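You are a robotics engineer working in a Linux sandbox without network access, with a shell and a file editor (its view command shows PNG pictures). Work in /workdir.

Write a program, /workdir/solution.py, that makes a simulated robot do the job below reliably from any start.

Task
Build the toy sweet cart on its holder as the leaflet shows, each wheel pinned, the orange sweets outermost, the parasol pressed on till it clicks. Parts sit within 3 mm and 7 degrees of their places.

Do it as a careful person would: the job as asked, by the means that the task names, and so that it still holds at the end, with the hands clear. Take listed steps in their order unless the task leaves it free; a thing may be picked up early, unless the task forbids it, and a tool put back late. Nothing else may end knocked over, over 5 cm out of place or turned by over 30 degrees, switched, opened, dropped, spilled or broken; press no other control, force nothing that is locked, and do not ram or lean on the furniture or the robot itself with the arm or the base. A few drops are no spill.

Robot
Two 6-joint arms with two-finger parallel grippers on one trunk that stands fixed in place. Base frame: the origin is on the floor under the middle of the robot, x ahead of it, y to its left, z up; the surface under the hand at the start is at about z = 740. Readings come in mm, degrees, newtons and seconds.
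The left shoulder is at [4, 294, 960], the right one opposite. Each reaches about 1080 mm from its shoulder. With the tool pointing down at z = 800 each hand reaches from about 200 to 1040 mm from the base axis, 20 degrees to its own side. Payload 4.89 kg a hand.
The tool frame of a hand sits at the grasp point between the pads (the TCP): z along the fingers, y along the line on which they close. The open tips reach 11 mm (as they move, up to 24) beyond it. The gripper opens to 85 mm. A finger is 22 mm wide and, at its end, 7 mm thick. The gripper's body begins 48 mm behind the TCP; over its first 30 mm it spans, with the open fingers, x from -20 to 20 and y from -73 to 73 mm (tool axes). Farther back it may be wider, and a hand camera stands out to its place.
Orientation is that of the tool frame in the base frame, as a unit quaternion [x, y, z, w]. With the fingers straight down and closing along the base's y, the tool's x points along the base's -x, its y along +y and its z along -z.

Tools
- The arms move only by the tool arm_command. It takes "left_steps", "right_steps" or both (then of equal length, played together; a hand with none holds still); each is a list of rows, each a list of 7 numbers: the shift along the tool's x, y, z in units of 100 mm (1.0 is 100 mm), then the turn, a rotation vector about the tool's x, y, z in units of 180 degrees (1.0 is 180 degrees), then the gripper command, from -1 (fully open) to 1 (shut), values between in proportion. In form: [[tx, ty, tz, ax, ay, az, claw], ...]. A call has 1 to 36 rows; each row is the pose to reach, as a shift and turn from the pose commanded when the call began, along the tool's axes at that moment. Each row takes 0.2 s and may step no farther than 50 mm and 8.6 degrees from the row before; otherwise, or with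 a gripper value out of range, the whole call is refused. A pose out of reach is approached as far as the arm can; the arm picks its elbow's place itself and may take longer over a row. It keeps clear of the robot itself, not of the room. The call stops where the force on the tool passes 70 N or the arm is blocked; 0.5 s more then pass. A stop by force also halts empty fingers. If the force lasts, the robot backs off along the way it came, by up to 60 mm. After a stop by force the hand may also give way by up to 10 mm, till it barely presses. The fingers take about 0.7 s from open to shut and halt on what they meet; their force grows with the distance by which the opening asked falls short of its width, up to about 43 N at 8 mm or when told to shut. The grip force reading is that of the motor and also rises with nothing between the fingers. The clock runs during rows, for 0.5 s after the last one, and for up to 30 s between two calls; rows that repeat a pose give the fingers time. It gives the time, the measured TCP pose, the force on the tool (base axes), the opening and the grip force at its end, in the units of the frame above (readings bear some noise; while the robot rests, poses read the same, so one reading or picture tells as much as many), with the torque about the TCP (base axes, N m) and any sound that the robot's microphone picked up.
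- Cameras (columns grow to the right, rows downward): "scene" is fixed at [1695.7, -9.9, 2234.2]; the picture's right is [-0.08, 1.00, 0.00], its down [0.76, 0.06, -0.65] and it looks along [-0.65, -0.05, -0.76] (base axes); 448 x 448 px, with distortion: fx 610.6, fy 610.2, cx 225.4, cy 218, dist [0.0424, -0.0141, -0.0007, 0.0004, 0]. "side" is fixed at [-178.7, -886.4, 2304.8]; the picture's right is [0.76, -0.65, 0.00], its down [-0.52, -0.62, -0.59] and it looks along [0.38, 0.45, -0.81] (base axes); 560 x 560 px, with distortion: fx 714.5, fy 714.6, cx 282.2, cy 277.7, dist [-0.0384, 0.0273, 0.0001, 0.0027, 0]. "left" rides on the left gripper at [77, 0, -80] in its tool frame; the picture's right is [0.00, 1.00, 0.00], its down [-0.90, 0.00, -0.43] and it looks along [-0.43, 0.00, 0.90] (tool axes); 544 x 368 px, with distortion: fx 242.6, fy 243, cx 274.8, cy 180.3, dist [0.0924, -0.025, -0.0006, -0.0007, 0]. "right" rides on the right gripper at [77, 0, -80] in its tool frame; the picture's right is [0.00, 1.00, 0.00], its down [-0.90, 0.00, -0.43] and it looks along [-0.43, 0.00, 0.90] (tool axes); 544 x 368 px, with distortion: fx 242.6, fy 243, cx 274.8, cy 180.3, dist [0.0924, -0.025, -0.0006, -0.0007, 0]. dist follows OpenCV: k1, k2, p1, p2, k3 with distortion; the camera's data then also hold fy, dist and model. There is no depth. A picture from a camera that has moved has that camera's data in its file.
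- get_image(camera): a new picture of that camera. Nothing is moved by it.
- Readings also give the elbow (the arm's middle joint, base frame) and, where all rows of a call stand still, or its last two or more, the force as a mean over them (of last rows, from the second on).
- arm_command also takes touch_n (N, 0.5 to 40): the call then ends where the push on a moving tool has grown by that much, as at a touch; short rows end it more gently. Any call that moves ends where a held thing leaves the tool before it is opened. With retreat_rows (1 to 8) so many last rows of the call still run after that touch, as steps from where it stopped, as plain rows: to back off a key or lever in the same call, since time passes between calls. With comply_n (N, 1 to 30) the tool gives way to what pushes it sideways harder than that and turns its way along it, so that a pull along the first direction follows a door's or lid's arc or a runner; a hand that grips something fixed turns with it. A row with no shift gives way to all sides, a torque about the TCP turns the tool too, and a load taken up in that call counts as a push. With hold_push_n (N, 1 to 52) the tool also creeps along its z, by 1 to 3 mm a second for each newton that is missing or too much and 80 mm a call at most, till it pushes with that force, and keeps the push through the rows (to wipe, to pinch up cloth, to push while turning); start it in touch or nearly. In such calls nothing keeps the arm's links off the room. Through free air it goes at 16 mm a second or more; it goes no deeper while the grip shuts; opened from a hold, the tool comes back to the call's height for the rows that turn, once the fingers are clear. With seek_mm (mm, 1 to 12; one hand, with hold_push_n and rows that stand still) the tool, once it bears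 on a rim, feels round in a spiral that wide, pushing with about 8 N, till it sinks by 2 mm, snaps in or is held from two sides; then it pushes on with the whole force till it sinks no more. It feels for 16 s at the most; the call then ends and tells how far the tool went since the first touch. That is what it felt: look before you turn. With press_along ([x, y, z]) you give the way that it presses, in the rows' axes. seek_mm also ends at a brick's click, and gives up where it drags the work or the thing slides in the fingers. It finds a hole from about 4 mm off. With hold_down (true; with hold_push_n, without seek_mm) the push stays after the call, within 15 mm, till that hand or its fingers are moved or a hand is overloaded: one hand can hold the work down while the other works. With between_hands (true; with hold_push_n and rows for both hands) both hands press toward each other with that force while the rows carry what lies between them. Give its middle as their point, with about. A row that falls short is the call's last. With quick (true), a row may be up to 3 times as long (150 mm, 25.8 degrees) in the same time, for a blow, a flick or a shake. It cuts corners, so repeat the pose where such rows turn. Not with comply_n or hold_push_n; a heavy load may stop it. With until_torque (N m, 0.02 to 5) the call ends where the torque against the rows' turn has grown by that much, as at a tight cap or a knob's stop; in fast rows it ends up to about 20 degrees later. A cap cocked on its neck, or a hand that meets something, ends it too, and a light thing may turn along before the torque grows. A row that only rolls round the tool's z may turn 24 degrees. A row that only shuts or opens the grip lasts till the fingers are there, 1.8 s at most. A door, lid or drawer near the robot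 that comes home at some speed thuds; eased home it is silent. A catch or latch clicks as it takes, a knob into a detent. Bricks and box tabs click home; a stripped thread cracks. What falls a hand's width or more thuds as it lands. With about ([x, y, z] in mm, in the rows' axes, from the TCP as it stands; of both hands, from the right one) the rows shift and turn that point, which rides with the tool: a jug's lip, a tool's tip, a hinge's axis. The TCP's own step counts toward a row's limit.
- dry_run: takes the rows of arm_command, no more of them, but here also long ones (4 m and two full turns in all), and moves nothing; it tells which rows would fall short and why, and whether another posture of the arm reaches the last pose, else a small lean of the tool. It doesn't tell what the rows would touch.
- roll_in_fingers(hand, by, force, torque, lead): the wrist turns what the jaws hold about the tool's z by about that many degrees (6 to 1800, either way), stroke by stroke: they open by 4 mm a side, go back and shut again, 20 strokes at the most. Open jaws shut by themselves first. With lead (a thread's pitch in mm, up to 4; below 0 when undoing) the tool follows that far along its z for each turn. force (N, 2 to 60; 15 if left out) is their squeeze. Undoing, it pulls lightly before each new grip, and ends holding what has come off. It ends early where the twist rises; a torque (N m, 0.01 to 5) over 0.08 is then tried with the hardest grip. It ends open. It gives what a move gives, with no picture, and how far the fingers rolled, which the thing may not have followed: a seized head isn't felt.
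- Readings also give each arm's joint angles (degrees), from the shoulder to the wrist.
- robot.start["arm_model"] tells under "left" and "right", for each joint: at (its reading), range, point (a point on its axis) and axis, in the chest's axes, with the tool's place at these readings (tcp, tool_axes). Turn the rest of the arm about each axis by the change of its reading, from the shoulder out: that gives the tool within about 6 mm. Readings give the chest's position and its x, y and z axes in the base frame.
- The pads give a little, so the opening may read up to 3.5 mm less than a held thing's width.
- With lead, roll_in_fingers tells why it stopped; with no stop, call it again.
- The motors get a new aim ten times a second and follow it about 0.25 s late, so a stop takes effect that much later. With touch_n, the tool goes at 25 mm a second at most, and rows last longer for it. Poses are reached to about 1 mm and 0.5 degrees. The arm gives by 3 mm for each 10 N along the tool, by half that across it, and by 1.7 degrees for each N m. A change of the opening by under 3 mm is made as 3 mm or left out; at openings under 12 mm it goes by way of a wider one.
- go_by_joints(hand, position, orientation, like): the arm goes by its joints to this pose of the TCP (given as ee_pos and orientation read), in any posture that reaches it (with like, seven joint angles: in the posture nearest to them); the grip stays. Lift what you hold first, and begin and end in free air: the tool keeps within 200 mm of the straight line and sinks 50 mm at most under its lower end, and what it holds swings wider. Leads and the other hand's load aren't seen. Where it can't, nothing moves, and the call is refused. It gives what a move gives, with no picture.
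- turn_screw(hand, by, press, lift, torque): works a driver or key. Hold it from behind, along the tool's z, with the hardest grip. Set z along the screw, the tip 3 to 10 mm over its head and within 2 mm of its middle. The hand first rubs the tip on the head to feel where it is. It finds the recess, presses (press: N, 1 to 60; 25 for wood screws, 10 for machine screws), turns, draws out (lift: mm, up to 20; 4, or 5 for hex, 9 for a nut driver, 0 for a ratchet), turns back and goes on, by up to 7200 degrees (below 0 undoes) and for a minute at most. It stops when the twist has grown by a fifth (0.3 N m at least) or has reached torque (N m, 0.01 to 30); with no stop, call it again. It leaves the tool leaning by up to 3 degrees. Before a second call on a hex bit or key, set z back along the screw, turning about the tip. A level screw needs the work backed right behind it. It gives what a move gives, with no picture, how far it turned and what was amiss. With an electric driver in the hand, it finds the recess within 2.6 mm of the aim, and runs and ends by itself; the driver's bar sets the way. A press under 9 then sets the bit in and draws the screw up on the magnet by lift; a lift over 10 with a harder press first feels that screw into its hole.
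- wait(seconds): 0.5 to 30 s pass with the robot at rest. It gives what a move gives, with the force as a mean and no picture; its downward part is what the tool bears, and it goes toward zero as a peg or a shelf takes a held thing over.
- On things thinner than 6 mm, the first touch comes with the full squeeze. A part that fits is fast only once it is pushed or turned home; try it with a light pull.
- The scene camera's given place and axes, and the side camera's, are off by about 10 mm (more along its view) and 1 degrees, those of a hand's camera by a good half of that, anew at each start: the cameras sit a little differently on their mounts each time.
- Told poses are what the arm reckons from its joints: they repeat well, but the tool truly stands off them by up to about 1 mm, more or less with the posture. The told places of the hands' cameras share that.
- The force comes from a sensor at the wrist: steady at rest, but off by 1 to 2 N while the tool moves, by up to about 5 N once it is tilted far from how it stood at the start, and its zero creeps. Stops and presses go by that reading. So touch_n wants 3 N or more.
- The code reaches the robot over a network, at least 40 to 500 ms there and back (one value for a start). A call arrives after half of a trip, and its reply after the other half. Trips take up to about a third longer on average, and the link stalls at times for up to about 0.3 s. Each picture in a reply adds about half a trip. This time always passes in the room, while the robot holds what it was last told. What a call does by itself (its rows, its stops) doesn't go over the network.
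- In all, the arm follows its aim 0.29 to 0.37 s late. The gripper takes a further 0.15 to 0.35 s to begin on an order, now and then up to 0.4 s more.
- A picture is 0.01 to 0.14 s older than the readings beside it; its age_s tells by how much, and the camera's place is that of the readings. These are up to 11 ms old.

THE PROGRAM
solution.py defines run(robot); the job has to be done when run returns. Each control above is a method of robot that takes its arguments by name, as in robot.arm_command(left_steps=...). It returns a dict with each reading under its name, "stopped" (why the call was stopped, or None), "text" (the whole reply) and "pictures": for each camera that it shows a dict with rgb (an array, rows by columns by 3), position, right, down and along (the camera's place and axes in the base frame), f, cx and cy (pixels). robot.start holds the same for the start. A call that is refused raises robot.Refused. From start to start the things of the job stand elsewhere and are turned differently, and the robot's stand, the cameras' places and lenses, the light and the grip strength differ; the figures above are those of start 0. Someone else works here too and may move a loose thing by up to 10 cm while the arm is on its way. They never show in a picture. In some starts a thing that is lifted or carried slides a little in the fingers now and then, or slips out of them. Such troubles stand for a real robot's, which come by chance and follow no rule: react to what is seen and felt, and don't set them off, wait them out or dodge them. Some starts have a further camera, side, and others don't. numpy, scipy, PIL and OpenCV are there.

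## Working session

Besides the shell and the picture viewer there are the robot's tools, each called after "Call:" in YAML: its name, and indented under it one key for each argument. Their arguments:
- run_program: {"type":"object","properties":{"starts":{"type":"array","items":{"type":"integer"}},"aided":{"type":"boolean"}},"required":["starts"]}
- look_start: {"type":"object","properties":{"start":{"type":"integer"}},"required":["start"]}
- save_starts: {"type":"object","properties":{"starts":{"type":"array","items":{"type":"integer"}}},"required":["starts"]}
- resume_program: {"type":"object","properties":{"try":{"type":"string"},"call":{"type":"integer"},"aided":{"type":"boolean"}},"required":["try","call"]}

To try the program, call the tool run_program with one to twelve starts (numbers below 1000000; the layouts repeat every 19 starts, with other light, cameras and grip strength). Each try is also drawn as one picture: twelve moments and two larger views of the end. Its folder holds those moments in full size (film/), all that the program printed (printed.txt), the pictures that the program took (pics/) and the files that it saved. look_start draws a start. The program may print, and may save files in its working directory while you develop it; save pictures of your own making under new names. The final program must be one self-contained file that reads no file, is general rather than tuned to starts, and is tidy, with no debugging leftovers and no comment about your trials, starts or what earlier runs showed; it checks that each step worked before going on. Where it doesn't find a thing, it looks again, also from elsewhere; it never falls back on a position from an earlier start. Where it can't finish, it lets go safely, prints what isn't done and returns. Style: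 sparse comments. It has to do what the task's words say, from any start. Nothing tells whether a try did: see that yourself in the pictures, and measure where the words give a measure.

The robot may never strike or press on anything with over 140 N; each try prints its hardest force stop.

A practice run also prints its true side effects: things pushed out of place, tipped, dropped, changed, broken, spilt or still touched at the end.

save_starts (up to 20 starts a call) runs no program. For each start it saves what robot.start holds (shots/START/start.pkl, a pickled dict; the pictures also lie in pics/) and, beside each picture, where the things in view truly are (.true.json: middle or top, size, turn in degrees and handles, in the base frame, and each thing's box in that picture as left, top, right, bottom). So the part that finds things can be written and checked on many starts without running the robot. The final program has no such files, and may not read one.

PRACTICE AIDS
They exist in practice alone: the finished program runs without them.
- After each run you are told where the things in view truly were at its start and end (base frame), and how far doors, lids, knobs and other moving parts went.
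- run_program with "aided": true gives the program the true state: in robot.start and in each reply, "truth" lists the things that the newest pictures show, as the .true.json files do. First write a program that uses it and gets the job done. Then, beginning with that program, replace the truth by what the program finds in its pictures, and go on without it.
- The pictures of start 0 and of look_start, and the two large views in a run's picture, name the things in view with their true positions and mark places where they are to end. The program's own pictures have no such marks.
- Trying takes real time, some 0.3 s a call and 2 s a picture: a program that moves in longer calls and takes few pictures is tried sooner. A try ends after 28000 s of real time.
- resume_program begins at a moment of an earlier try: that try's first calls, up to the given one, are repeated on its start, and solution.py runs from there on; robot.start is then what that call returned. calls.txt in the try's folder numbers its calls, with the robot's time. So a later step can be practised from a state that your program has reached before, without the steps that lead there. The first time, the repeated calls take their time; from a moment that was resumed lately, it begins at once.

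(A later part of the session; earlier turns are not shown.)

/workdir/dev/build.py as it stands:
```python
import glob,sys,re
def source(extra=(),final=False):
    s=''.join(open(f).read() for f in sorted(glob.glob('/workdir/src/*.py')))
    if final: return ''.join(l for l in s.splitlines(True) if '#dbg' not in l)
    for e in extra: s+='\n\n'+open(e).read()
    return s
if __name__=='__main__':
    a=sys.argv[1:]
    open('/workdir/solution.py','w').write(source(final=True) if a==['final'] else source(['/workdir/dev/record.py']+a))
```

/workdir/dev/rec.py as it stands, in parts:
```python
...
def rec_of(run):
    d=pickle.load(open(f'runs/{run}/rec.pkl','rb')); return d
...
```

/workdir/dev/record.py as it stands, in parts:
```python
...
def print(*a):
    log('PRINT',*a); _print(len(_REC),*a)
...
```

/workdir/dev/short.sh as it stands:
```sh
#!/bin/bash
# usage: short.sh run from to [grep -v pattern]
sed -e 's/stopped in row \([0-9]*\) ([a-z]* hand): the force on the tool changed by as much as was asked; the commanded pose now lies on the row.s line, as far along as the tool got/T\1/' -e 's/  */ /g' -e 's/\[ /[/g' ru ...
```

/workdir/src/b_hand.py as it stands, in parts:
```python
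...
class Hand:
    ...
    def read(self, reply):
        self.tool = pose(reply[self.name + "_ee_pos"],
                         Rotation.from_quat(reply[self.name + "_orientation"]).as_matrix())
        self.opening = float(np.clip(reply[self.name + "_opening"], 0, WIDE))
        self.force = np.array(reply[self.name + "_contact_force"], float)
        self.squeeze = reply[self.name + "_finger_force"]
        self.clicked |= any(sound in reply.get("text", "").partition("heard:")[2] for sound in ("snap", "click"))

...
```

Call:
run_program:
  starts: [47,48,49,50,51,53,54,55]
  aided: true

```text
start 47: the program ran to its end; ended at 1750 s after 816 calls; force stops 0; side effects: sweet broken; picture: runs/015_start47/film.png
truly, at the start (base frame, mm): cart wheel middle [646.0, 529.0, 768.0], turned 151.0 degrees; brass linchpin middle [643.0, 121.0, 746.0], turned 79.0 degrees; cart wheel middle [591.0, 479.0, 768.0], turned 172.0 degrees; brass linchpin middle [865.0, 224.0, 746.0], turned -123.0 degrees; cart wheel middle [517.0, 133.0, 768.0], turned -10.0 degrees; brass linchpin middle [804.0, -243.0, 746.0], turned 54.0 degrees; cart wheel middle [942.0, -188.0, 768.0], turned -142.0 degrees; brass linchpin middle [533.0, -169.0, 746.0], turned 117.0 degrees; long cart board middle [777.0, 490.0, 756.0], turned -1.0 degrees; long cart board middle [897.0, 344.0, 756.0], turned -81.0 degrees; short cart board middle [572.0, 139.0, 756.0], turned 44.0 degrees; short cart board middle [847.0, -67.0, 756.0], turned 16.0 degrees; orange plaster sweet middle [842.0, -117.0, 761.0], turned 101.0 degrees; white plaster sweet middle [558.0, -3.0, 761.0], turned 177.0 degrees; white plaster sweet middle [693.0, -123.0, 761.0], turned -164.0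 degrees; orange plaster sweet middle [723.0, -239.0, 761.0], turned -107.0 degrees
truly, at the end (base frame, mm): cart wheel middle [782.0, 147.0, 794.0], turned -90.0 degrees; brass linchpin middle [782.0, 165.0, 803.0], turned -11.0 degrees; cart wheel middle [667.0, 14.0, 794.0], turned 90.0 degrees; brass linchpin middle [666.0, 166.0, 803.0], turned 2.0 degrees; cart wheel middle [666.0, 147.0, 794.0], turned -90.0 degrees; brass linchpin middle [783.0, -5.0, 803.0], turned 171.0 degrees; cart wheel middle [782.0, 14.0, 794.0], turned -90.0 degrees; brass linchpin middle [666.0, -5.0, 803.0], turned -41.0 degrees; long cart board middle [777.0, 490.0, 756.0], turned -1.0 degrees; long cart board middle [897.0, 344.0, 756.0], turned -81.0 degrees; short cart board middle [632.0, 80.0, 828.0], turned -90.0 degrees; short cart board middle [816.0, 81.0, 828.0], turned 90.0 degrees; orange plaster sweet middle [788.0, 80.0, 833.0], turned 143.0 degrees; white plaster sweet middle [5962.0, -12250.0, -59982.0], turned 174.0 degrees; white plaster sweet middle [754.0, 80.0, 833.0], turned -58.0 degrees; orange plaster sweet middle [660.0, 79.0, 833.0], turned -87.0 degrees
103 HOOK drop wheel 45
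103 The wheel: it slipped out.
224 The pin: it isn't in the fingers.
364 HOOK drop short board 91
364 The short board: it slipped out.
456 HOOK drop white sweet 83
456 The white sweet: it slipped out.
815 Stopped: no way to fit a white sweet
816 Not done: the white sweet at [-30.   0.] on the cart.
816 Not done: the long board at [  0. -37.] on the cart.
816 Not done: the long board at [ 0. 37.] on the cart.
816 Not done: the pole at [0. 0.] on the cart.
816 Not done: the parasol at [0. 0.] on the cart.
real 2159 cpu 80

start 48: the program ran to its end; ended at 3038 s after 1692 calls; force stops 0; side effects: none; picture: runs/015_start48/film.png
truly, at the start (base frame, mm): cart wheel middle [663.0, 175.0, 768.0], turned 3.0 degrees; brass linchpin middle [605.0, -63.0, 746.0], turned -101.0 degrees; cart wheel middle [555.0, 196.0, 768.0], turned -39.0 degrees; brass linchpin middle [807.0, -24.0, 746.0], turned 55.0 degrees; cart wheel middle [702.0, -211.0, 768.0], turned 105.0 degrees; brass linchpin middle [680.0, -58.0, 746.0], turned -70.0 degrees; cart wheel middle [836.0, -193.0, 768.0], turned -150.0 degrees; brass linchpin middle [623.0, -332.0, 746.0], turned -147.0 degrees; long cart board middle [906.0, 374.0, 756.0], turned -70.0 degrees; long cart board middle [760.0, 279.0, 765.0], turned -87.0 degrees; short cart board middle [882.0, 226.0, 756.0], turned 3.0 degrees; short cart board middle [807.0, 459.0, 756.0], turned 150.0 degrees; orange plaster sweet middle [746.0, 117.0, 761.0], turned -71.0 degrees; white plaster sweet middle [874.0, 27.0, 761.0], turned -96.0 degrees; white plaster sweet middle [561.0, 28.0, 761.0], turned -124.0 degrees; orange plaster sweet middle [901.0, 86.0, 761.0], turned -52.0 degrees
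truly, at the end (base frame, mm): cart wheel middle [782.0, 97.0, 794.0], turned -90.0 degrees; brass linchpin middle [667.0, -55.0, 803.0], turned 174.0 degrees; cart wheel middle [666.0, 96.0, 794.0], turned -90.0 degrees; brass linchpin middle [666.0, 115.0, 803.0], turned -9.0 degrees; cart wheel middle [667.0, -37.0, 794.0], turned -90.0 degrees; brass linchpin middle [782.0, 116.0, 803.0], turned 41.0 degrees; cart wheel middle [783.0, -36.0, 794.0], turned -90.0 degrees; brass linchpin middle [782.0, -56.0, 803.0], turned 62.0 degrees; long cart board middle [725.0, -7.0, 828.0], turned 0.0 degrees; long cart board middle [724.0, 67.0, 828.0], turned 0.0 degrees; short cart board middle [633.0, 30.0, 828.0], turned -90.0 degrees; short cart board middle [817.0, 31.0, 828.0], turned -90.0 degrees; orange plaster sweet middle [789.0, 31.0, 833.0], turned -97.0 degrees; white plaster sweet middle [755.0, 29.0, 833.0], turned 129.0 degrees; white plaster sweet middle [694.0, 31.0, 833.0], turned 69.0 degrees; orange plaster sweet middle [660.0, 30.0, 833.0], turned -68.0 degrees
65 HOOK drop wheel 65
65 The wheel: it slipped out.
691 HOOK drop orange sweet 89
691 The orange sweet: it slipped out.
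1238 The wheel isn't in its seat.
1304 The pin: it isn't in the fingers.
1383 HOOK drop short board 50
1383 The short board: it slipped out.
1554 HOOK drop long board 30
1554 The long board: it slipped out.
1613 HOOK drop pole 92
1613 The pole: it slipped out.
real 3728 cpu 173

start 49: the program ran to its end; ended at 1700 s after 928 calls; force stops 0; side effects: none; picture: runs/015_start49/film.png
truly, at the start (base frame, mm): cart wheel middle [464.0, 68.0, 768.0], turned 19.0 degrees; brass linchpin middle [483.0, -7.0, 746.0], turned -50.0 degrees; cart wheel middle [809.0, 293.0, 768.0], turned 125.0 degrees; brass linchpin middle [442.0, 303.0, 746.0], turned -4.0 degrees; cart wheel middle [463.0, -524.0, 768.0], turned -43.0 degrees; brass linchpin middle [718.0, -125.0, 746.0], turned -42.0 degrees; cart wheel middle [433.0, -213.0, 768.0], turned 23.0 degrees; brass linchpin middle [624.0, 112.0, 746.0], turned -1.0 degrees; long cart board middle [718.0, 171.0, 756.0], turned -161.0 degrees; long cart board middle [553.0, 382.0, 756.0], turned 128.0 degrees; short cart board middle [805.0, 47.0, 756.0], turned -172.0 degrees; short cart board middle [672.0, 99.0, 756.0], turned 69.0 degrees; orange plaster sweet middle [443.0, -313.0, 761.0], turned 155.0 degrees; white plaster sweet middle [688.0, -248.0, 761.0], turned -130.0 degrees; white plaster sweet middle [746.0, -28.0, 761.0], turned -42.0 degrees; orange plaster sweet middle [812.0, -346.0, 761.0], turned 141.0 degrees
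truly, at the end (base frame, mm): cart wheel middle [568.0, 47.0, 794.0], turned 90.0 degrees; brass linchpin middle [568.0, 66.0, 803.0], turned 9.0 degrees; cart wheel middle [684.0, 47.0, 794.0], turned 90.0 degrees; brass linchpin middle [568.0, -106.0, 803.0], turned 151.0 degrees; cart wheel middle [684.0, -86.0, 794.0], turned -90.0 degrees; brass linchpin middle [684.0, 66.0, 803.0], turned -5.0 degrees; cart wheel middle [568.0, -86.0, 794.0], turned -90.0 degrees; brass linchpin middle [684.0, -105.0, 803.0], turned -170.0 degrees; long cart board middle [627.0, -58.0, 828.0], turned 0.0 degrees; long cart board middle [626.0, 17.0, 828.0], turned -180.0 degrees; short cart board middle [718.0, -19.0, 828.0], turned 90.0 degrees; short cart board middle [534.0, -20.0, 828.0], turned 90.0 degrees; orange plaster sweet middle [562.0, -20.0, 833.0], turned -33.0 degrees; white plaster sweet middle [656.0, -20.0, 833.0], turned 2.0 degrees; white plaster sweet middle [596.0, -21.0, 833.0], turned -171.0 degrees; orange plaster sweet middle [691.0, -20.0, 833.0], turned 12.0 degrees
142 HOOK drop wheel 82
142 The wheel: it slipped out.
261 HOOK drop pin 40
261 The pin: it slipped out.
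422 HOOK drop long board 34
422 The long board: it slipped out.
516 HOOK drop pole 56
516 The pole: it slipped out.
927 Stopped: no way to fit a pole
928 Not done: the pole at [0. 0.] on the cart.
928 Not done: the parasol at [0. 0.] on the cart.
real 2181 cpu 85

start 50: the program ran to its end; ended at 1744 s after 931 calls; force stops 0; side effects: none; picture: runs/015_start50/film.png
truly, at the start (base frame, mm): cart wheel middle [533.0, -74.0, 768.0], turned -41.0 degrees; brass linchpin middle [863.0, 62.0, 746.0], turned -146.0 degrees; cart wheel middle [569.0, 105.0, 768.0], turned -169.0 degrees; brass linchpin middle [887.0, 125.0, 746.0], turned 170.0 degrees; cart wheel middle [865.0, -171.0, 768.0], turned 166.0 degrees; brass linchpin middle [601.0, -116.0, 746.0], turned 122.0 degrees; cart wheel middle [580.0, -403.0, 768.0], turned 115.0 degrees; brass linchpin middle [812.0, -208.0, 746.0], turned -56.0 degrees; long cart board middle [837.0, 272.0, 765.0], turned -94.0 degrees; long cart board middle [792.0, 275.0, 765.0], turned -94.0 degrees; short cart board middle [903.0, 310.0, 756.0], turned -104.0 degrees; short cart board middle [546.0, 181.0, 756.0], turned 96.0 degrees; orange plaster sweet middle [794.0, 152.0, 761.0], turned 0.0 degrees; white plaster sweet middle [584.0, 43.0, 761.0], turned 176.0 degrees; white plaster sweet middle [771.0, -156.0, 761.0], turned -139.0 degrees; orange plaster sweet middle [771.0, 77.0, 761.0], turned -59.0 degrees
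truly, at the end (base frame, mm): cart wheel middle [668.0, -86.0, 794.0], turned -90.0 degrees; brass linchpin middle [668.0, -105.0, 803.0], turned 171.0 degrees; cart wheel middle [784.0, 45.0, 794.0], turned -90.0 degrees; brass linchpin middle [785.0, 64.0, 803.0], turned -10.0 degrees; cart wheel middle [668.0, 46.0, 794.0], turned 89.0 degrees; brass linchpin middle [669.0, 65.0, 803.0], turned -175.0 degrees; cart wheel middle [783.0, -87.0, 794.0], turned 89.0 degrees; brass linchpin middle [784.0, -106.0, 803.0], turned 171.0 degrees; long cart board middle [726.0, -58.0, 828.0], turned 0.0 degrees; long cart board middle [727.0, 16.0, 828.0], turned 180.0 degrees; short cart board middle [818.0, -21.0, 828.0], turned 90.0 degrees; short cart board middle [634.0, -19.0, 828.0], turned -90.0 degrees; orange plaster sweet middle [791.0, -21.0, 833.0], turned 55.0 degrees; white plaster sweet middle [697.0, -20.0, 833.0], turned 178.0 degrees; white plaster sweet middle [756.0, -20.0, 833.0], turned 13.0 degrees; orange plaster sweet middle [663.0, -20.0, 833.0], turned -45.0 degrees
65 HOOK drop white sweet 75
65 The white sweet: it slipped out.
119 HOOK drop wheel 91
119 The wheel: it slipped out.
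258 HOOK drop pin 59
258 The pin: it slipped out.
344 HOOK drop short board 66
344 The short board: it slipped out.
553 HOOK drop pole 62
553 The pole: it slipped out.
595 The pole: it slipped out.
930 Stopped: no way to fit a pole
931 Not done: the pole at [0. 0.] on the cart.
931 Not done: the parasol at [0. 0.] on the cart.
real 2267 cpu 96

start 51: the program ran to its end; ended at 1550 s after 781 calls; force stops 0; side effects: sweet broken; picture: runs/015_start51/film.png
truly, at the start (base frame, mm): cart wheel middle [387.0, 159.0, 768.0], turned -2.0 degrees; brass linchpin middle [403.0, 59.0, 746.0], turned -72.0 degrees; cart wheel middle [481.0, 339.0, 768.0], turned 128.0 degrees; brass linchpin middle [577.0, 25.0, 746.0], turned 57.0 degrees; cart wheel middle [397.0, -439.0, 768.0], turned -39.0 degrees; brass linchpin middle [732.0, -156.0, 746.0], turned -171.0 degrees; cart wheel middle [584.0, -242.0, 768.0], turned 5.0 degrees; brass linchpin middle [497.0, 53.0, 746.0], turned -40.0 degrees; long cart board middle [703.0, 218.0, 765.0], turned -88.0 degrees; long cart board middle [704.0, 62.0, 756.0], turned 14.0 degrees; short cart board middle [448.0, 23.0, 756.0], turned 108.0 degrees; short cart board middle [429.0, -163.0, 756.0], turned 74.0 degrees; orange plaster sweet middle [382.0, -98.0, 761.0], turned 133.0 degrees; white plaster sweet middle [699.0, -242.0, 761.0], turned 60.0 degrees; white plaster sweet middle [749.0, -55.0, 761.0], turned -31.0 degrees; orange plaster sweet middle [391.0, -260.0, 761.0], turned 68.0 degrees
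truly, at the end (base frame, mm): cart wheel middle [633.0, -4.0, 794.0], turned 90.0 degrees; brass linchpin middle [517.0, 15.0, 803.0], turned -2.0 degrees; cart wheel middle [517.0, -4.0, 794.0], turned -90.0 degrees; brass linchpin middle [633.0, -155.0, 803.0], turned 173.0 degrees; cart wheel middle [517.0, -136.0, 794.0], turned -90.0 degrees; brass linchpin middle [633.0, 15.0, 803.0], turned -8.0 degrees; cart wheel middle [632.0, -137.0, 794.0], turned -90.0 degrees; brass linchpin middle [517.0, -156.0, 803.0], turned 173.0 degrees; long cart board middle [703.0, 218.0, 765.0], turned -88.0 degrees; long cart board middle [734.0, -551.0, 756.0], turned 0.0 degrees; short cart board middle [483.0, -70.0, 828.0], turned -90.0 degrees; short cart board middle [666.0, -70.0, 828.0], turned -90.0 degrees; orange plaster sweet middle [511.0, -71.0, 833.0], turned -105.0 degrees; white plaster sweet middle [544.0, -70.0, 833.0], turned -129.0 degrees; white plaster sweet middle [604.0, -70.0, 833.0], turned -38.0 degrees; orange plaster sweet middle [5810.0, -14390.0, -59987.0], turned 138.0 degrees
81 HOOK drop wheel 40
81 The wheel: it slipped out.
321 HOOK drop short board 75
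321 The short board: it slipped out.
439 HOOK drop orange sweet 78
439 The orange sweet: it slipped out.
780 Stopped: no way to fit a orange sweet
781 Not done: the orange sweet at [64.  0.] on the cart.
781 Not done: the long board at [  0. -37.] on the cart.
781 Not done: the long board at [ 0. 37.] on the cart.
781 Not done: the pole at [0. 0.] on the cart.
781 Not done: the parasol at [0. 0.] on the cart.
real 2004 cpu 86

start 53: the program ran to its end; ended at 1095 s after 610 calls; force stops 0; side effects: none; picture: runs/015_start53/film.png
truly, at the start (base frame, mm): cart wheel middle [643.0, 403.0, 768.0], turned -180.0 degrees; brass linchpin middle [837.0, 355.0, 746.0], turned 99.0 degrees; cart wheel middle [571.0, 335.0, 768.0], turned 77.0 degrees; brass linchpin middle [634.0, 48.0, 746.0], turned 100.0 degrees; cart wheel middle [785.0, -164.0, 768.0], turned 102.0 degrees; brass linchpin middle [696.0, -196.0, 746.0], turned -173.0 degrees; cart wheel middle [848.0, -244.0, 768.0], turned -62.0 degrees; brass linchpin middle [852.0, -152.0, 746.0], turned 10.0 degrees; long cart board middle [837.0, 204.0, 765.0], turned -82.0 degrees; long cart board middle [792.0, 198.0, 765.0], turned -82.0 degrees; short cart board middle [542.0, 201.0, 756.0], turned 60.0 degrees; short cart board middle [885.0, 16.0, 756.0], turned 58.0 degrees; orange plaster sweet middle [626.0, -56.0, 761.0], turned 97.0 degrees; white plaster sweet middle [528.0, 8.0, 761.0], turned -63.0 degrees; white plaster sweet middle [576.0, 89.0, 761.0], turned -167.0 degrees; orange plaster sweet middle [711.0, -134.0, 761.0], turned 133.0 degrees
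truly, at the end (base frame, mm): cart wheel middle [783.0, 46.0, 794.0], turned 90.0 degrees; brass linchpin middle [783.0, 65.0, 803.0], turned -12.0 degrees; cart wheel middle [667.0, 46.0, 794.0], turned -90.0 degrees; brass linchpin middle [667.0, -106.0, 803.0], turned 173.0 degrees; cart wheel middle [783.0, -88.0, 794.0], turned -90.0 degrees; brass linchpin middle [668.0, 65.0, 803.0], turned 10.0 degrees; cart wheel middle [667.0, -87.0, 794.0], turned 91.0 degrees; brass linchpin middle [784.0, -106.0, 803.0], turned 172.0 degrees; long cart board middle [725.0, -58.0, 828.0], turned 0.0 degrees; long cart board middle [726.0, 17.0, 828.0], turned 180.0 degrees; short cart board middle [634.0, -20.0, 828.0], turned 90.0 degrees; short cart board middle [817.0, -21.0, 828.0], turned -90.0 degrees; orange plaster sweet middle [790.0, -20.0, 833.0], turned 81.0 degrees; white plaster sweet middle [696.0, -20.0, 833.0], turned -25.0 degrees; white plaster sweet middle [756.0, -20.0, 833.0], turned -180.0 degrees; orange plaster sweet middle [661.0, -21.0, 833.0], turned 40.0 degrees
210 HOOK drop pin 34
210 The pin: it slipped out.
511 HOOK drop pole 67
511 The pole: it slipped out.
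573 HOOK drop parasol 83
573 The parasol: it slipped out.
real 1533 cpu 59

start 54: the program ran to its end; ended at 2682 s after 1471 calls; force stops 0; side effects: none; picture: runs/015_start54/film.png
truly, at the start (base frame, mm): cart wheel middle [536.0, 421.0, 768.0], turned 108.0 degrees; brass linchpin middle [547.0, 480.0, 746.0], turned 49.0 degrees; cart wheel middle [624.0, 330.0, 768.0], turned -164.0 degrees; brass linchpin middle [491.0, 277.0, 746.0], turned -97.0 degrees; cart wheel middle [786.0, -68.0, 768.0], turned 17.0 degrees; brass linchpin middle [873.0, -94.0, 746.0], turned 96.0 degrees; cart wheel middle [625.0, -62.0, 768.0], turned -8.0 degrees; brass linchpin middle [546.0, -386.0, 746.0], turned 164.0 degrees; long cart board middle [830.0, 164.0, 756.0], turned -137.0 degrees; long cart board middle [642.0, 496.0, 756.0], turned 57.0 degrees; short cart board middle [619.0, 165.0, 756.0], turned -112.0 degrees; short cart board middle [825.0, 268.0, 756.0], turned 39.0 degrees; orange plaster sweet middle [700.0, -212.0, 761.0], turned 95.0 degrees; white plaster sweet middle [528.0, 35.0, 761.0], turned -132.0 degrees; white plaster sweet middle [736.0, 175.0, 761.0], turned -176.0 degrees; orange plaster sweet middle [678.0, -145.0, 761.0], turned 75.0 degrees
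truly, at the end (base frame, mm): cart wheel middle [618.0, 147.0, 794.0], turned -90.0 degrees; brass linchpin middle [618.0, 166.0, 803.0], turned 2.0 degrees; cart wheel middle [734.0, 147.0, 794.0], turned 90.0 degrees; brass linchpin middle [618.0, -5.0, 803.0], turned 170.0 degrees; cart wheel middle [734.0, 13.0, 794.0], turned 89.0 degrees; brass linchpin middle [734.0, -6.0, 803.0], turned -10.0 degrees; cart wheel middle [618.0, 14.0, 794.0], turned -90.0 degrees; brass linchpin middle [735.0, 166.0, 803.0], turned -9.0 degrees; long cart board middle [495.0, 541.0, 756.0], turned 180.0 degrees; long cart board middle [642.0, 496.0, 756.0], turned 57.0 degrees; short cart board middle [584.0, 81.0, 828.0], turned -90.0 degrees; short cart board middle [768.0, 79.0, 828.0], turned -90.0 degrees; orange plaster sweet middle [748.0, -169.0, 753.0], turned 143.0 degrees; white plaster sweet middle [646.0, 81.0, 833.0], turned 140.0 degrees; white plaster sweet middle [707.0, 80.0, 833.0], turned 153.0 degrees; orange plaster sweet middle [612.0, 80.0, 833.0], turned 122.0 degrees
74 The short board: the robot is in its own way.
111 HOOK drop wheel 100
111 The wheel: it slipped out.
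273 HOOK drop pin 38
273 The pin: it slipped out.
348 HOOK drop short board 62
348 The short board: it slipped out.
403 HOOK drop orange sweet 46
403 The orange sweet: it slipped out.
731 HOOK drop white sweet 70
731 The white sweet: it slipped out.
1470 Stopped: no way to fit a orange sweet
1471 Not done: the orange sweet at [64.  0.] on the cart.
1471 Not done: the long board at [  0. -37.] on the cart.
1471 Not done: the long board at [ 0. 37.] on the cart.
1471 Not done: the pole at [0. 0.] on the cart.
1471 Not done: the parasol at [0. 0.] on the cart.
real 3404 cpu 173

start 55: the program ran to its end; ended at 2054 s after 920 calls; force stops 0; side effects: none; picture: runs/015_start55/film.png
truly, at the start (base frame, mm): cart wheel middle [788.0, 339.0, 768.0], turned -159.0 degrees; brass linchpin middle [502.0, -41.0, 746.0], turned -95.0 degrees; cart wheel middle [757.0, 158.0, 768.0], turned -135.0 degrees; brass linchpin middle [504.0, 124.0, 746.0], turned 45.0 degrees; cart wheel middle [426.0, -72.0, 768.0], turned -114.0 degrees; brass linchpin middle [566.0, -121.0, 746.0], turned 109.0 degrees; cart wheel middle [694.0, -181.0, 768.0], turned 110.0 degrees; brass linchpin middle [452.0, 106.0, 746.0], turned 147.0 degrees; long cart board middle [598.0, 180.0, 756.0], turned 9.0 degrees; long cart board middle [615.0, 302.0, 765.0], turned -84.0 degrees; short cart board middle [385.0, 88.0, 756.0], turned 49.0 degrees; short cart board middle [502.0, 429.0, 756.0], turned 116.0 degrees; orange plaster sweet middle [396.0, -140.0, 761.0], turned -135.0 degrees; white plaster sweet middle [602.0, -170.0, 761.0], turned -150.0 degrees; white plaster sweet middle [761.0, 5.0, 761.0], turned 100.0 degrees; orange plaster sweet middle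 [397.0, -239.0, 761.0], turned -172.0 degrees
truly, at the end (base frame, mm): cart wheel middle [632.0, 96.0, 794.0], turned 90.0 degrees; brass linchpin middle [517.0, -56.0, 803.0], turned 169.0 degrees; cart wheel middle [517.0, 96.0, 794.0], turned -90.0 degrees; brass linchpin middle [633.0, -56.0, 803.0], turned 171.0 degrees; cart wheel middle [516.0, -37.0, 794.0], turned 90.0 degrees; brass linchpin middle [516.0, 115.0, 803.0], turned -12.0 degrees; cart wheel middle [632.0, -37.0, 794.0], turned 90.0 degrees; brass linchpin middle [632.0, 115.0, 803.0], turned -160.0 degrees; long cart board middle [574.0, 67.0, 828.0], turned 0.0 degrees; long cart board middle [574.0, -7.0, 828.0], turned -180.0 degrees; short cart board middle [482.0, 30.0, 828.0], turned 90.0 degrees; short cart board middle [666.0, 30.0, 828.0], turned -90.0 degrees; orange plaster sweet middle [638.0, 30.0, 833.0], turned -57.0 degrees; white plaster sweet middle [544.0, 30.0, 833.0], turned 85.0 degrees; white plaster sweet middle [605.0, 30.0, 833.0], turned 3.0 degrees; orange plaster sweet middle [510.0, 30.0, 833.0], turned -21.0 degrees
86 HOOK drop wheel 30
86 The wheel: it slipped out.
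229 HOOK drop pin 85
229 The pin: it slipped out.
290 The pin: it slipped out.
348 HOOK drop short board 31
348 The short board: it slipped out.
410 HOOK drop orange sweet 62
410 The orange sweet: it slipped out.
633 HOOK drop white sweet 55
633 The white sweet: it slipped out.
805 HOOK drop pole 48
805 The pole: it slipped out.
868 HOOK drop parasol 31
868 The parasol: it slipped out.
883 The parasol: it slipped out.
real 2552 cpu 86
```

```bash
cd /workdir; export OMP_NUM_THREADS=1; F="chassis|seated| load | line "; dev/short.sh 015_start49 505 930 "$F" | cut -c1-130; echo; dev/short.sh 015_start50 545 930 "$F" | cut -c1-130; echo;  dev/short.sh 015_start53 505 610 "$F" | cut -c1-130;echo; dev/short.sh 015_start55 400 920 "$F" | cut -c1-130; cat > /tmp/b.py <<'E'
exec(open('/workdir/dev/rec.py').read())
for run,i,name in (('015_start54',403,'orange'),('015_start54',731,'white'),('015_start55',410,'orange'),('015_start55',633,'white'),('015_start48',691,'orange'),('015_start50',65,'white'),('015_start49',516,'pole'),('015_start50',553,'pole'),('015_start50',595,'pole'),('015_start53',511,'pole'),('015_start55',805,'pole')):
    R=rec_of(run)[1]; seen=set()
    for j in range(i,i+40):
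        for t in R[j][2].get('truth',[]):
            if name in t['name'] and 'centre' in t and (name=='pole' or t['centre'][2]<759): seen.add(str({k:v for k,v in t.items() if k in('centre','yaw','size','name')}))
    print(run,i,list(seen)[:3])
E
python3 /tmp/b.py
```

```text
506 found pole [547.84 -385.01 808.01] 0.7371151724751601
506 MOVE pole right seat [-78. -366. 67.] [-0. -0. 72.] 0 0
511 take [-0.34 0.32 -0.02 0.13 -0.01 -0. ] 0.53 31
513 grip 12.0 19.2 [-0.1 -0.09 0.31 0.21 0. -0.01] [-0.1 -0.9 0.6]
516 PRINT HOOK drop pole 56
516 PRINT The pole: it slipped out.
927 PRINT Stopped: no way to fit a pole
928 PRINT Not done: the pole at [0. 0.] on the cart.
928 PRINT Not done: the parasol at [0. 0.] on the cart.

548 take [-0.21 -0.39 0.06 0.02 -0.01 0. ] 0.51 31
550 grip 12.0 16.3 [-0.3 -0.64 0.37 -0.14 0.01 0.05] [-0.1 -0.6 -0.4]
553 PRINT HOOK drop pole 62
553 PRINT The pole: it slipped out.
586 found pole [742.6 -386.06 807.67] 0.7366955005920335
586 MOVE pole right seat [17. -366. 67.] [-0. -0. 72.] 0 0
591 take [-0.25 0.11 0.03 -0.02 -0.01 0. ] 0.54 29
593 grip 12.0 15.8 [0.33 -0.05 0.3 -0.31 -0.08 0.03] [-0.6 -0.8 -0.6]
595 PRINT The pole: it slipped out.
930 PRINT Stopped: no way to fit a pole

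506 take [0.38 0.52 -0.02 -0.07 -0.01 0. ] 0.6 31
508 grip 11.9 17.1 [0.65 0.09 -0.47 -0.05 -0.24 0.06] [-1. 0.1 -0.4]
511 PRINT HOOK drop pole 67
511 PRINT The pole: it slipped out.
544 found pole [753.81 -359.49 808.05] 0.863003800149616
544 MOVE pole right seat [30. -340. 68.] [-0. 0. 72.] 0 0
549 take [0.82 0.17 -0.05 0.02 0.05 -0. ] 0.56 30
551 grip 11.9 18.2 [0.02 -0.25 -0.1 -0.1 -0.46 -0.12] [-0.4 -0.7 -0.3]
560 poke [-0. 0. -0.] -0.74 [-0.1 -0.1 0.8] [-0.53 -0.17 0.73 0.04 0.24 0.04]
563 MOVE parasol right seat [185. -361. 22.] [-0. 0. 177.] 0 0
568 take [-0.29 0.22 0.34 0.13 0.01 -0. ] 0.75 115
570 grip 15.7 17.3 [0.04 0.53 0.21 0.11 0.07 0.01] [-0.3 -0.9 -0.5]
573 PRINT HOOK drop parasol 83
573 PRINT The parasol: it slipped out.
580 found parasol [908.99 -380.13 761.92] 1.0574014382728512
580 MOVE parasol right seat [185. -360. 22.] [-0. 0. 177.] 0 0
586 take [-0.25 -0.09 0.16 0.1 -0.01 -0. ] 0.75 116
588 grip 15.7 17.4 [0.2 0.28 -0.47 0.03 0.29 0.03] [-0.3 0. -0.2]
597 poke [-0. 0. -0.] 0.77 [0. 0. 1.] [0.29 -0.07 -0.77 0.05 0.27 0.01]
598 press True [-0.3 0.2 1.2] [0.28 -0.28 4.83 0.13 0.6 0.01]

405 take [0.39 0.14 -0.08 0.01 -0. -0. ] 0.78 53
407 grip 29.6 17.5 [-0.27 -0.04 0.12 -0.39 0.08 -0.11] [-0.7 -0.4 1. ]
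410 PRINT HOOK drop orange sweet 62
410 PRINT The orange sweet: it slipped out.
579 found orange sweet [405.32 -166.22 754.32] 0.6876699097514369
579 MOVE orange sweet right seat [-178. -270. 21.] [-64. -0. 72.] 20 20
584 take [0.37 0.61 -0.24 0.01 -0. -0. ] 0.68 53
586 grip 29.6 17.2 [-0.27 0.04 0.17 0.03 0.1 0.21] [0.2 -1. 0.6]
594 poke [0. -0. 0.] 3.68 [-0.2 -0.7 0. ] [2.15 0.44 -3.14 -0.11 -0.08 0.13]
596 poke [-1. -0.02 0. ] 5.28 [0.2 -0.8 0. ] [1.28 -0.35 -5.15 0. 0.14 0.15]
598 poke [1. 0.02 -0. ] 4.28 [0.1 -0.6 -0.1] [1.88 -0.05 -3.87 0.1 0.14 -0.42]
600 poke [-2. -0.04 0. ] 5.08 [-0.1 -0.2 -0.1] [0.17 -0.25 -5.33 0. 0.03 0.15]
602 poke [2. 0.04 -0. ] 2.78 [-0.8 -1.5 0.6] [2.51 0.74 -2.05 0. 0.03 0.15]
604 poke [0.02 -1. 0. ] 3.58 [0.4 -0.5 0.4] [1.74 0.35 -3.18 0. 0.03 0.15]
606 poke [-0.02 1. -0. ] 4.38 [-0.3 -0.7 0.3] [1.63 -0.35 -4.07 -0.04 -0.44 -0.32]
610 poke [-3. 0.04 0. ] 4.6 [1.2 0.7 1.6] [-0.95 -0.86 -5.24 0.36 0.18 0.22]
612 poke [3. -0.04 -0. ] 2.9 [0.6 -0.3 1.7] [3.74 0.51 -1.73 -0.61 -0.05 -0.19]
614 poke [-1.01 -0.98 0. ] 3.6 [0.7 0. 0.6] [0.31 -0.07 -3.72 0.48 0.42 0.24]
616 poke [1.01 0.98 -0. ] 4.4 [0.3 -1.1 1.2] [2.37 -0.48 -3.82 -0.41 -0.52 -0.04]
618 poke [-0.98 1.01 0. ] 4.1 [0.3 -0.6 0.9] [-0.37 -0.46 -4.5 0.13 0.31 -0.41]
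620 poke [0.98 -1.01 -0. ] 1.0 [0.7 0.1 0.5] [2.25 1.21 -0.25 0.05 -0.16 0.04]
623 MOVE white sweet right seat [186. -25. 21.] [30. 0. 72.] 0 0
628 take [-0.69 -0.34 0.36 -0.13 0.1 0. ] 0.92 61
630 grip 29.6 18.0 [0.3 0.26 0.19 0. -0.12 -0.37] [-0.2 -0.8 1. ]
633 PRINT HOOK drop white sweet 55
633 PRINT The white sweet: it slipped out.
641 found white sweet [761.2 3.63 761.6 ] 1.3013366726293456
641 MOVE white sweet right seat [187. -26. 22.] [30. 0. 72.] 0 0
646 take [0.16 -0.06 0.25 -0.06 0. -0. ] 0.9 60
648 grip 29.6 17.7 [-0.24 -0.19 0.02 -0.08 0.22 -0.02] [0.3 -1. 0.8]
656 poke [0. 0. -0.] 1.28 [-0.2 -0.4 1.3] [-0.13 -0.32 -1.28 0.01 -0. 0.01]
659 MOVE white sweet right seat [27. -200. 21.] [-30. -0. 72.] 20 20
664 take [0.37 0.06 -0.12 0.01 0.01 0. ] 0.87 53
666 grip 29.6 17.5 [-0.17 -0.39 0.53 0.05 -0.12 0.03] [0.6 -1.5 1.6]
674 poke [0. 0. -0.] 0.25 [-0.1 0.5 1.7] [-0.13 0.16 -0.31 -0.1 0.15 0.05]
677 MOVE orange sweet right aside [-169. -196. 14.] [-180. -80. 15.] 18 18
682 take [-1.27 0.81 0.34 0.05 0.07 -3.74] 0.41 84
684 grip 33.1 25.7 [0.09 -0.17 0.01 0.06 -0.12 0.14] [0.1 0. 0. ]
693 down [-2.8 -0.79 0.34 -0.11 -0.01 -1.74] 0.59 84
693 MOVE orange sweet right seat [-183. -60. 15.] [64. 0. 72.] 55 35
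699 take [-0.12 2.88 0.28 -0.11 -0. 1.09] 0.71 84
701 grip 29.3 17.4 [0.3 -0.25 0.01 0.24 0.02 -0.23] [0.9 -1.8 2.5]
709 poke [0. 0. -0.] 5.45 [0.6 -1. 0.2] [-3.33 -0.36 -4.32 0.25 0.03 0.02]
711 poke [0.96 0.28 -0. ] 6.75 [0.3 -0.5 -0.6] [-4.3 0.61 -5.22 0.22 0.25 0.03]
713 poke [-0.96 -0.28 0. ] 6.34 [0.3 -0.7 0.6] [-2.96 -0.14 -5.67 -0.39 -0.17 -0.16]
715 poke [1.92 0.55 -0. ] 3.15 [0.3 -0.2 0.5] [-3.36 -0.13 -1.49 0.12 0.12 0.06]
717 poke [-1.92 -0.55 0. ] 6.44 [0.3 -0.5 0.1] [-2.84 -0.18 -5.88 -0.16 -0.07 0.25]
719 poke [-0.28 0.96 -0. ] 6.64 [0.1 -1.1 -0.1] [-3.21 0.56 -5.86 0.11 -0.34 -0.57]
721 poke [0.28 -0.96 0. ] 4.85 [0.5 -1.4 -0.7] [-3. -0.68 -3.82 0.02 0.35 0.23]
723 SLID orange sweet [2.84 0.71 -1.25] 7.057178114347505
727 poke [2.89 0.79 -0. ] 3.48 [0.5 -0.6 2.2] [-4.13 -0.78 -1.71 -0.4 -0. 0.26]
729 poke [-2.89 -0.79 0. ] 7.68 [-0.1 -0.7 1.7] [-1.01 0.3 -8.18 0.26 -0.12 -0.02]
731 poke [0.7 1.23 -0. ] 6.58 [0.9 -1.9 0.6] [-3.7 0.31 -5.49 0.09 0.3 0.02]
733 poke [-0.7 -1.23 0. ] 6.18 [0.8 -0.9 1.5] [-2.2 -0.82 -5.81 -0.12 -0.44 0.18]
735 poke [1.23 -0.7 -0. ] 4.98 [1.1 0. 1.6] [-3.73 -1.18 -3.62 -0.24 0.28 -0.37]
737 poke [-1.23 0.7 0. ] 7.78 [0.3 -0.4 1.5] [-1.93 1.16 -7.82 0.22 -0.01 -0.13]
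739 poke [2.89 0.79 -0. ] 3.58 [-0.3 -0.2 1.9] [-4.48 -0.36 -1.65 -0.16 -0.32 0.07]
740 push 8 3.38 [0.6 -0.9 1.7] [-3.99 -0.43 -1.68 0.12 0.08 0.01]
741 push 12 2.88 [-0.4 -0.3 1.5] [-3.86 -0.04 -1.2 0.2 -0.28 0.1 ]
742 push 12 2.28 [-1.5 -0.6 0.8] [-3.08 -0.49 -0.92 0.05 -0.89 0.12]
750 MOVE long board left seat [23. 150. 16.] [-0. 37. 72.] 0 0
756 take [-0.04 0.4 0.23 0.12 0.04 0.3 ] 0.8 143
758 grip 8.7 22.2 [0.09 -0.21 -0.26 -0.1 0.27 -0.06] [-0.6 0.4 -0.1]
766 poke [0. 0. -0.] 0.36 [-0.2 0.6 1.6] [-0.23 -0.11 -0.36 0.26 0.13 -0.26]
775 MOVE long board left seat [40. 273. 24.] [0. -37. 72.] 0 0
781 take [0.3 -0.02 0.44 0.09 -0.05 -0.05] 0.95 136
783 grip 9.3 23.0 [0.05 0.56 0.37 -0.11 -0.22 -0.39] [-0.6 0.6 0.2]
791 poke [0. 0. -0.] -0.34 [-0.1 0.1 1. ] [-0.44 -0.08 0.34 -0.05 0.13 -0.13]
794 MOVE pole right seat [-74. -408. 68.] [0. 0. 72.] 0 0
800 take [-0.62 0.01 -0.03 -0.04 -0.02 0. ] 0.52 31
802 grip 11.9 15.8 [-0.1 0.01 0.16 -0.03 -0.18 -0.03] [0.3 -0.9 0.6]
805 PRINT HOOK drop pole 48
805 PRINT The pole: it slipped out.
839 found pole [499.58 -378.73 807.71] 0.7616495377078278
839 MOVE pole right seat [-75. -408. 68.] [0. 0. 72.] 0 0
844 take [0.14 -0.74 -0. 0.04 0.1 0. ] 0.46 31
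846 grip 11.9 18.2 [0.03 -0.54 -0.01 -0.11 0.07 -0.1 ] [0.6 0.1 0.1]
854 poke [0. 0. 0.] -0.69 [1.1 -0.4 0.7] [-0.26 0.23 0.69 0.13 0.28 0.08]
857 MOVE parasol right seat [66. -342. 22.] [0. 0. 177.] 0 0
863 take [0.19 0.36 0.61 -0.11 0.08 -0. ] 0.75 120
865 grip 15.7 19.2 [-0.23 -0.18 -0.08 -0.11 -0. -0.24] [0.7 -0.7 0.5]
868 PRINT HOOK drop parasol 31
868 PRINT The parasol: it slipped out.
875 found parasol [639.89 -311.81 762.02] 1.086774987216764
875 MOVE parasol right seat [66. -342. 22.] [0. 0. 177.] 0 0
880 take [-0.16 -0.1 0.55 -0. -0.11 -0. ] 0.76 120
882 grip 15.7 18.6 [0.64 -0.02 0.35 0.17 0.16 0.03] [0.6 -1. 0.7]
883 PRINT The parasol: it slipped out.
891 found parasol [636.86 -310.58 761.98] 1.126477895613236
891 MOVE parasol right seat [63. -340. 22.] [0. 0. 177.] 15 15
897 take [0.14 0.26 0.6 -0.09 0. 0. ] 0.76 103
899 grip 15.7 19.3 [-0.03 0.29 0.29 -0.19 0.13 0.17] [0.2 -0.5 -0.5]
907 poke [0. -0. 0.] 1.94 [-0.6 0.3 1.4] [1.1 0.34 -1.71 0.19 0.23 0.07]
908 press True [0.2 -1.2 1.9] [-2.34 0.14 5.76 -0.21 0.01 0.02]
015_start54 403 ["{'name': 'orange plaster sweet', 'centre': [748.0, -169.0, 753.0], 'size': [30.0, 30.0, 43.0], 'yaw': 143.0}"]
015_start54 731 ["{'name': 'white plaster sweet', 'centre': [534.0, 62.0, 756.0], 'size': [30.0, 30.0, 43.0], 'yaw': -172.0}"]
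015_start55 410 ["{'name': 'orange plaster sweet', 'centre': [406.0, -166.0, 753.0], 'size': [30.0, 30.0, 43.0], 'yaw': -145.0}"]
015_start55 633 []
015_start48 691 ["{'name': 'orange plaster sweet', 'centre': [776.0, 158.0, 756.0], 'size': [30.0, 30.0, 43.0], 'yaw': -103.0}"]
015_start50 65 ["{'name': 'white plaster sweet', 'centre': [814.0, -147.0, 753.0], 'size': [30.0, 30.0, 43.0], 'yaw': -57.0}", "{'name': 'white plaster sweet', 'centre': [824.0, -322.0, 753.0], 'size': [30.0, 30.0, 43.0], 'yaw': -162.0}", "{'name': 'white plaster sweet', 'centre': [812.0, -145.0, 753.0], 'size': [30.0, 30.0, 43.0], 'yaw': -52.0}"]
015_start49 516 []
015_start50 553 []
015_start50 595 []
015_start53 511 []
015_start55 805 []
```

```bash
cd /workdir && python3 dev/build.py && wc -l src/*.py solution.py && ls runs | tail -30 && cat dev/rec.py
```

```text
   170 src/a_geometry.py
   231 src/b_hand.py
   233 src/c_sight.py
   159 src/d_models.py
   150 src/e_world.py
   583 src/f_plan.py
   563 src/g_job.py
  2127 solution.py
  4216 total
010_start36
011_start14
012_start19
012_start20
012_start25
012_start27
012_start28
012_start29
012_start31
012_start33
012_start34
012_start35
012_start37
012_start45
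013_start38
013_start39
013_start40
013_start41
013_start42
013_start43
013_start44
013_start46
015_start47
015_start48
015_start49
015_start50
015_start51
015_start53
015_start54
015_start55
exec(open('/workdir/dev/env.py').read())
def rec_of(run):
    d=pickle.load(open(f'runs/{run}/rec.pkl','rb')); return d
def raw(r,cam=None):
    p=r['pictures'][cam or next(iter(r['pictures']))]; return dict(p,rgb=cv2.imdecode(p['rgb'],1))
def calls(run,a,b):
    R=rec_of(run)[1]
    for i in range(a-1,min(b,len(R))):
        n,k,r=R[i]
        if n=='get_image': print(i+1,'image',k['camera']); continue
        if n=='dry_run': print(i+1,'dry',r['text'][:80]); continue
        h='left' if 'left_steps' in k else 'right'; rows=k.get(h+'_steps',[[0]*7])
        print(i+1,h,len(rows),np.array(rows[-1])*(100,100,100,180,180,180,1),{x:y for x,y in k.items() if 'steps' not in x},'t',r['clock'],r[h+'_ee_pos'],'F',r[h+'_contact_force'],'o',r[h+'_opening'],r[h+'_finger_force'],(r['stopped'] or '')[:60],[l for l in r['text'].split('\n') if l.startswith('heard')])
class Run:
    def __init__(s,run):
        s.S,s.R=rec_of(run); s.snap=pickle.load(open(f'runs/{run}/snap.pkl','rb')); s.H={k:Hand(Fake(s.S),k) for k in('left','right')}
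    def state(s,i):
        st=s.snap[i]; things=[Thing(KINDS[k],p) for k,p,_ in st['things']]
        for t,(_,_,seat) in zip(things,st['things']): t.seat=seat
        for n,d in st['hands'].items():
            h=s.H[n]; h.mount,h.balance,h.opening,h.calibrated,h.gripped=d['mount'],d['balance'],d['opening'],d['calibrated'],d['gripped']
            h.held=None if d['held'] is None else things[d['held']]; h.load=None if h.held is None else Thing(h.held.kind,d['load'])
        return things
    def view(s,i):
        things=s.state(i); n,k,r=s.R[i-1]; return View(raw(r),s.H[k['camera']]),things
    def images(s,a=0,b=99999): return [i+1 for i,(n,k,r) in enumerate(s.R) if n=='get_image' and a<=i+1<=b]
def held_errors(run,thr=2.5):
    r=Run(run)
    for i in r.images():
        n,k,rep=r.R[i-1]; th=r.state(i); h=r.H[k['camera']]
        if h.held is None or 'truth' not in rep: continue
        v,th=r.view(i); P=v.tool@h.gripped; c=apply(P,h.held.shape.middle)
        c_=[(norm(np.array(t['centre'])-c),np.array(t['centre']),t) for t in rep['truth'] if TN.get(t['name']) is h.held.kind and 'centre' in t]
        if not c_: continue
        d,tc,t=min(c_,key=lambda x:x[0])
        if d>thr: print(run,i,h.held.kind.name,'true-belief base',tc-c,'tool',v.tool[:3,:3].T@(tc-c),'yaw',t.get('yaw'))
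```

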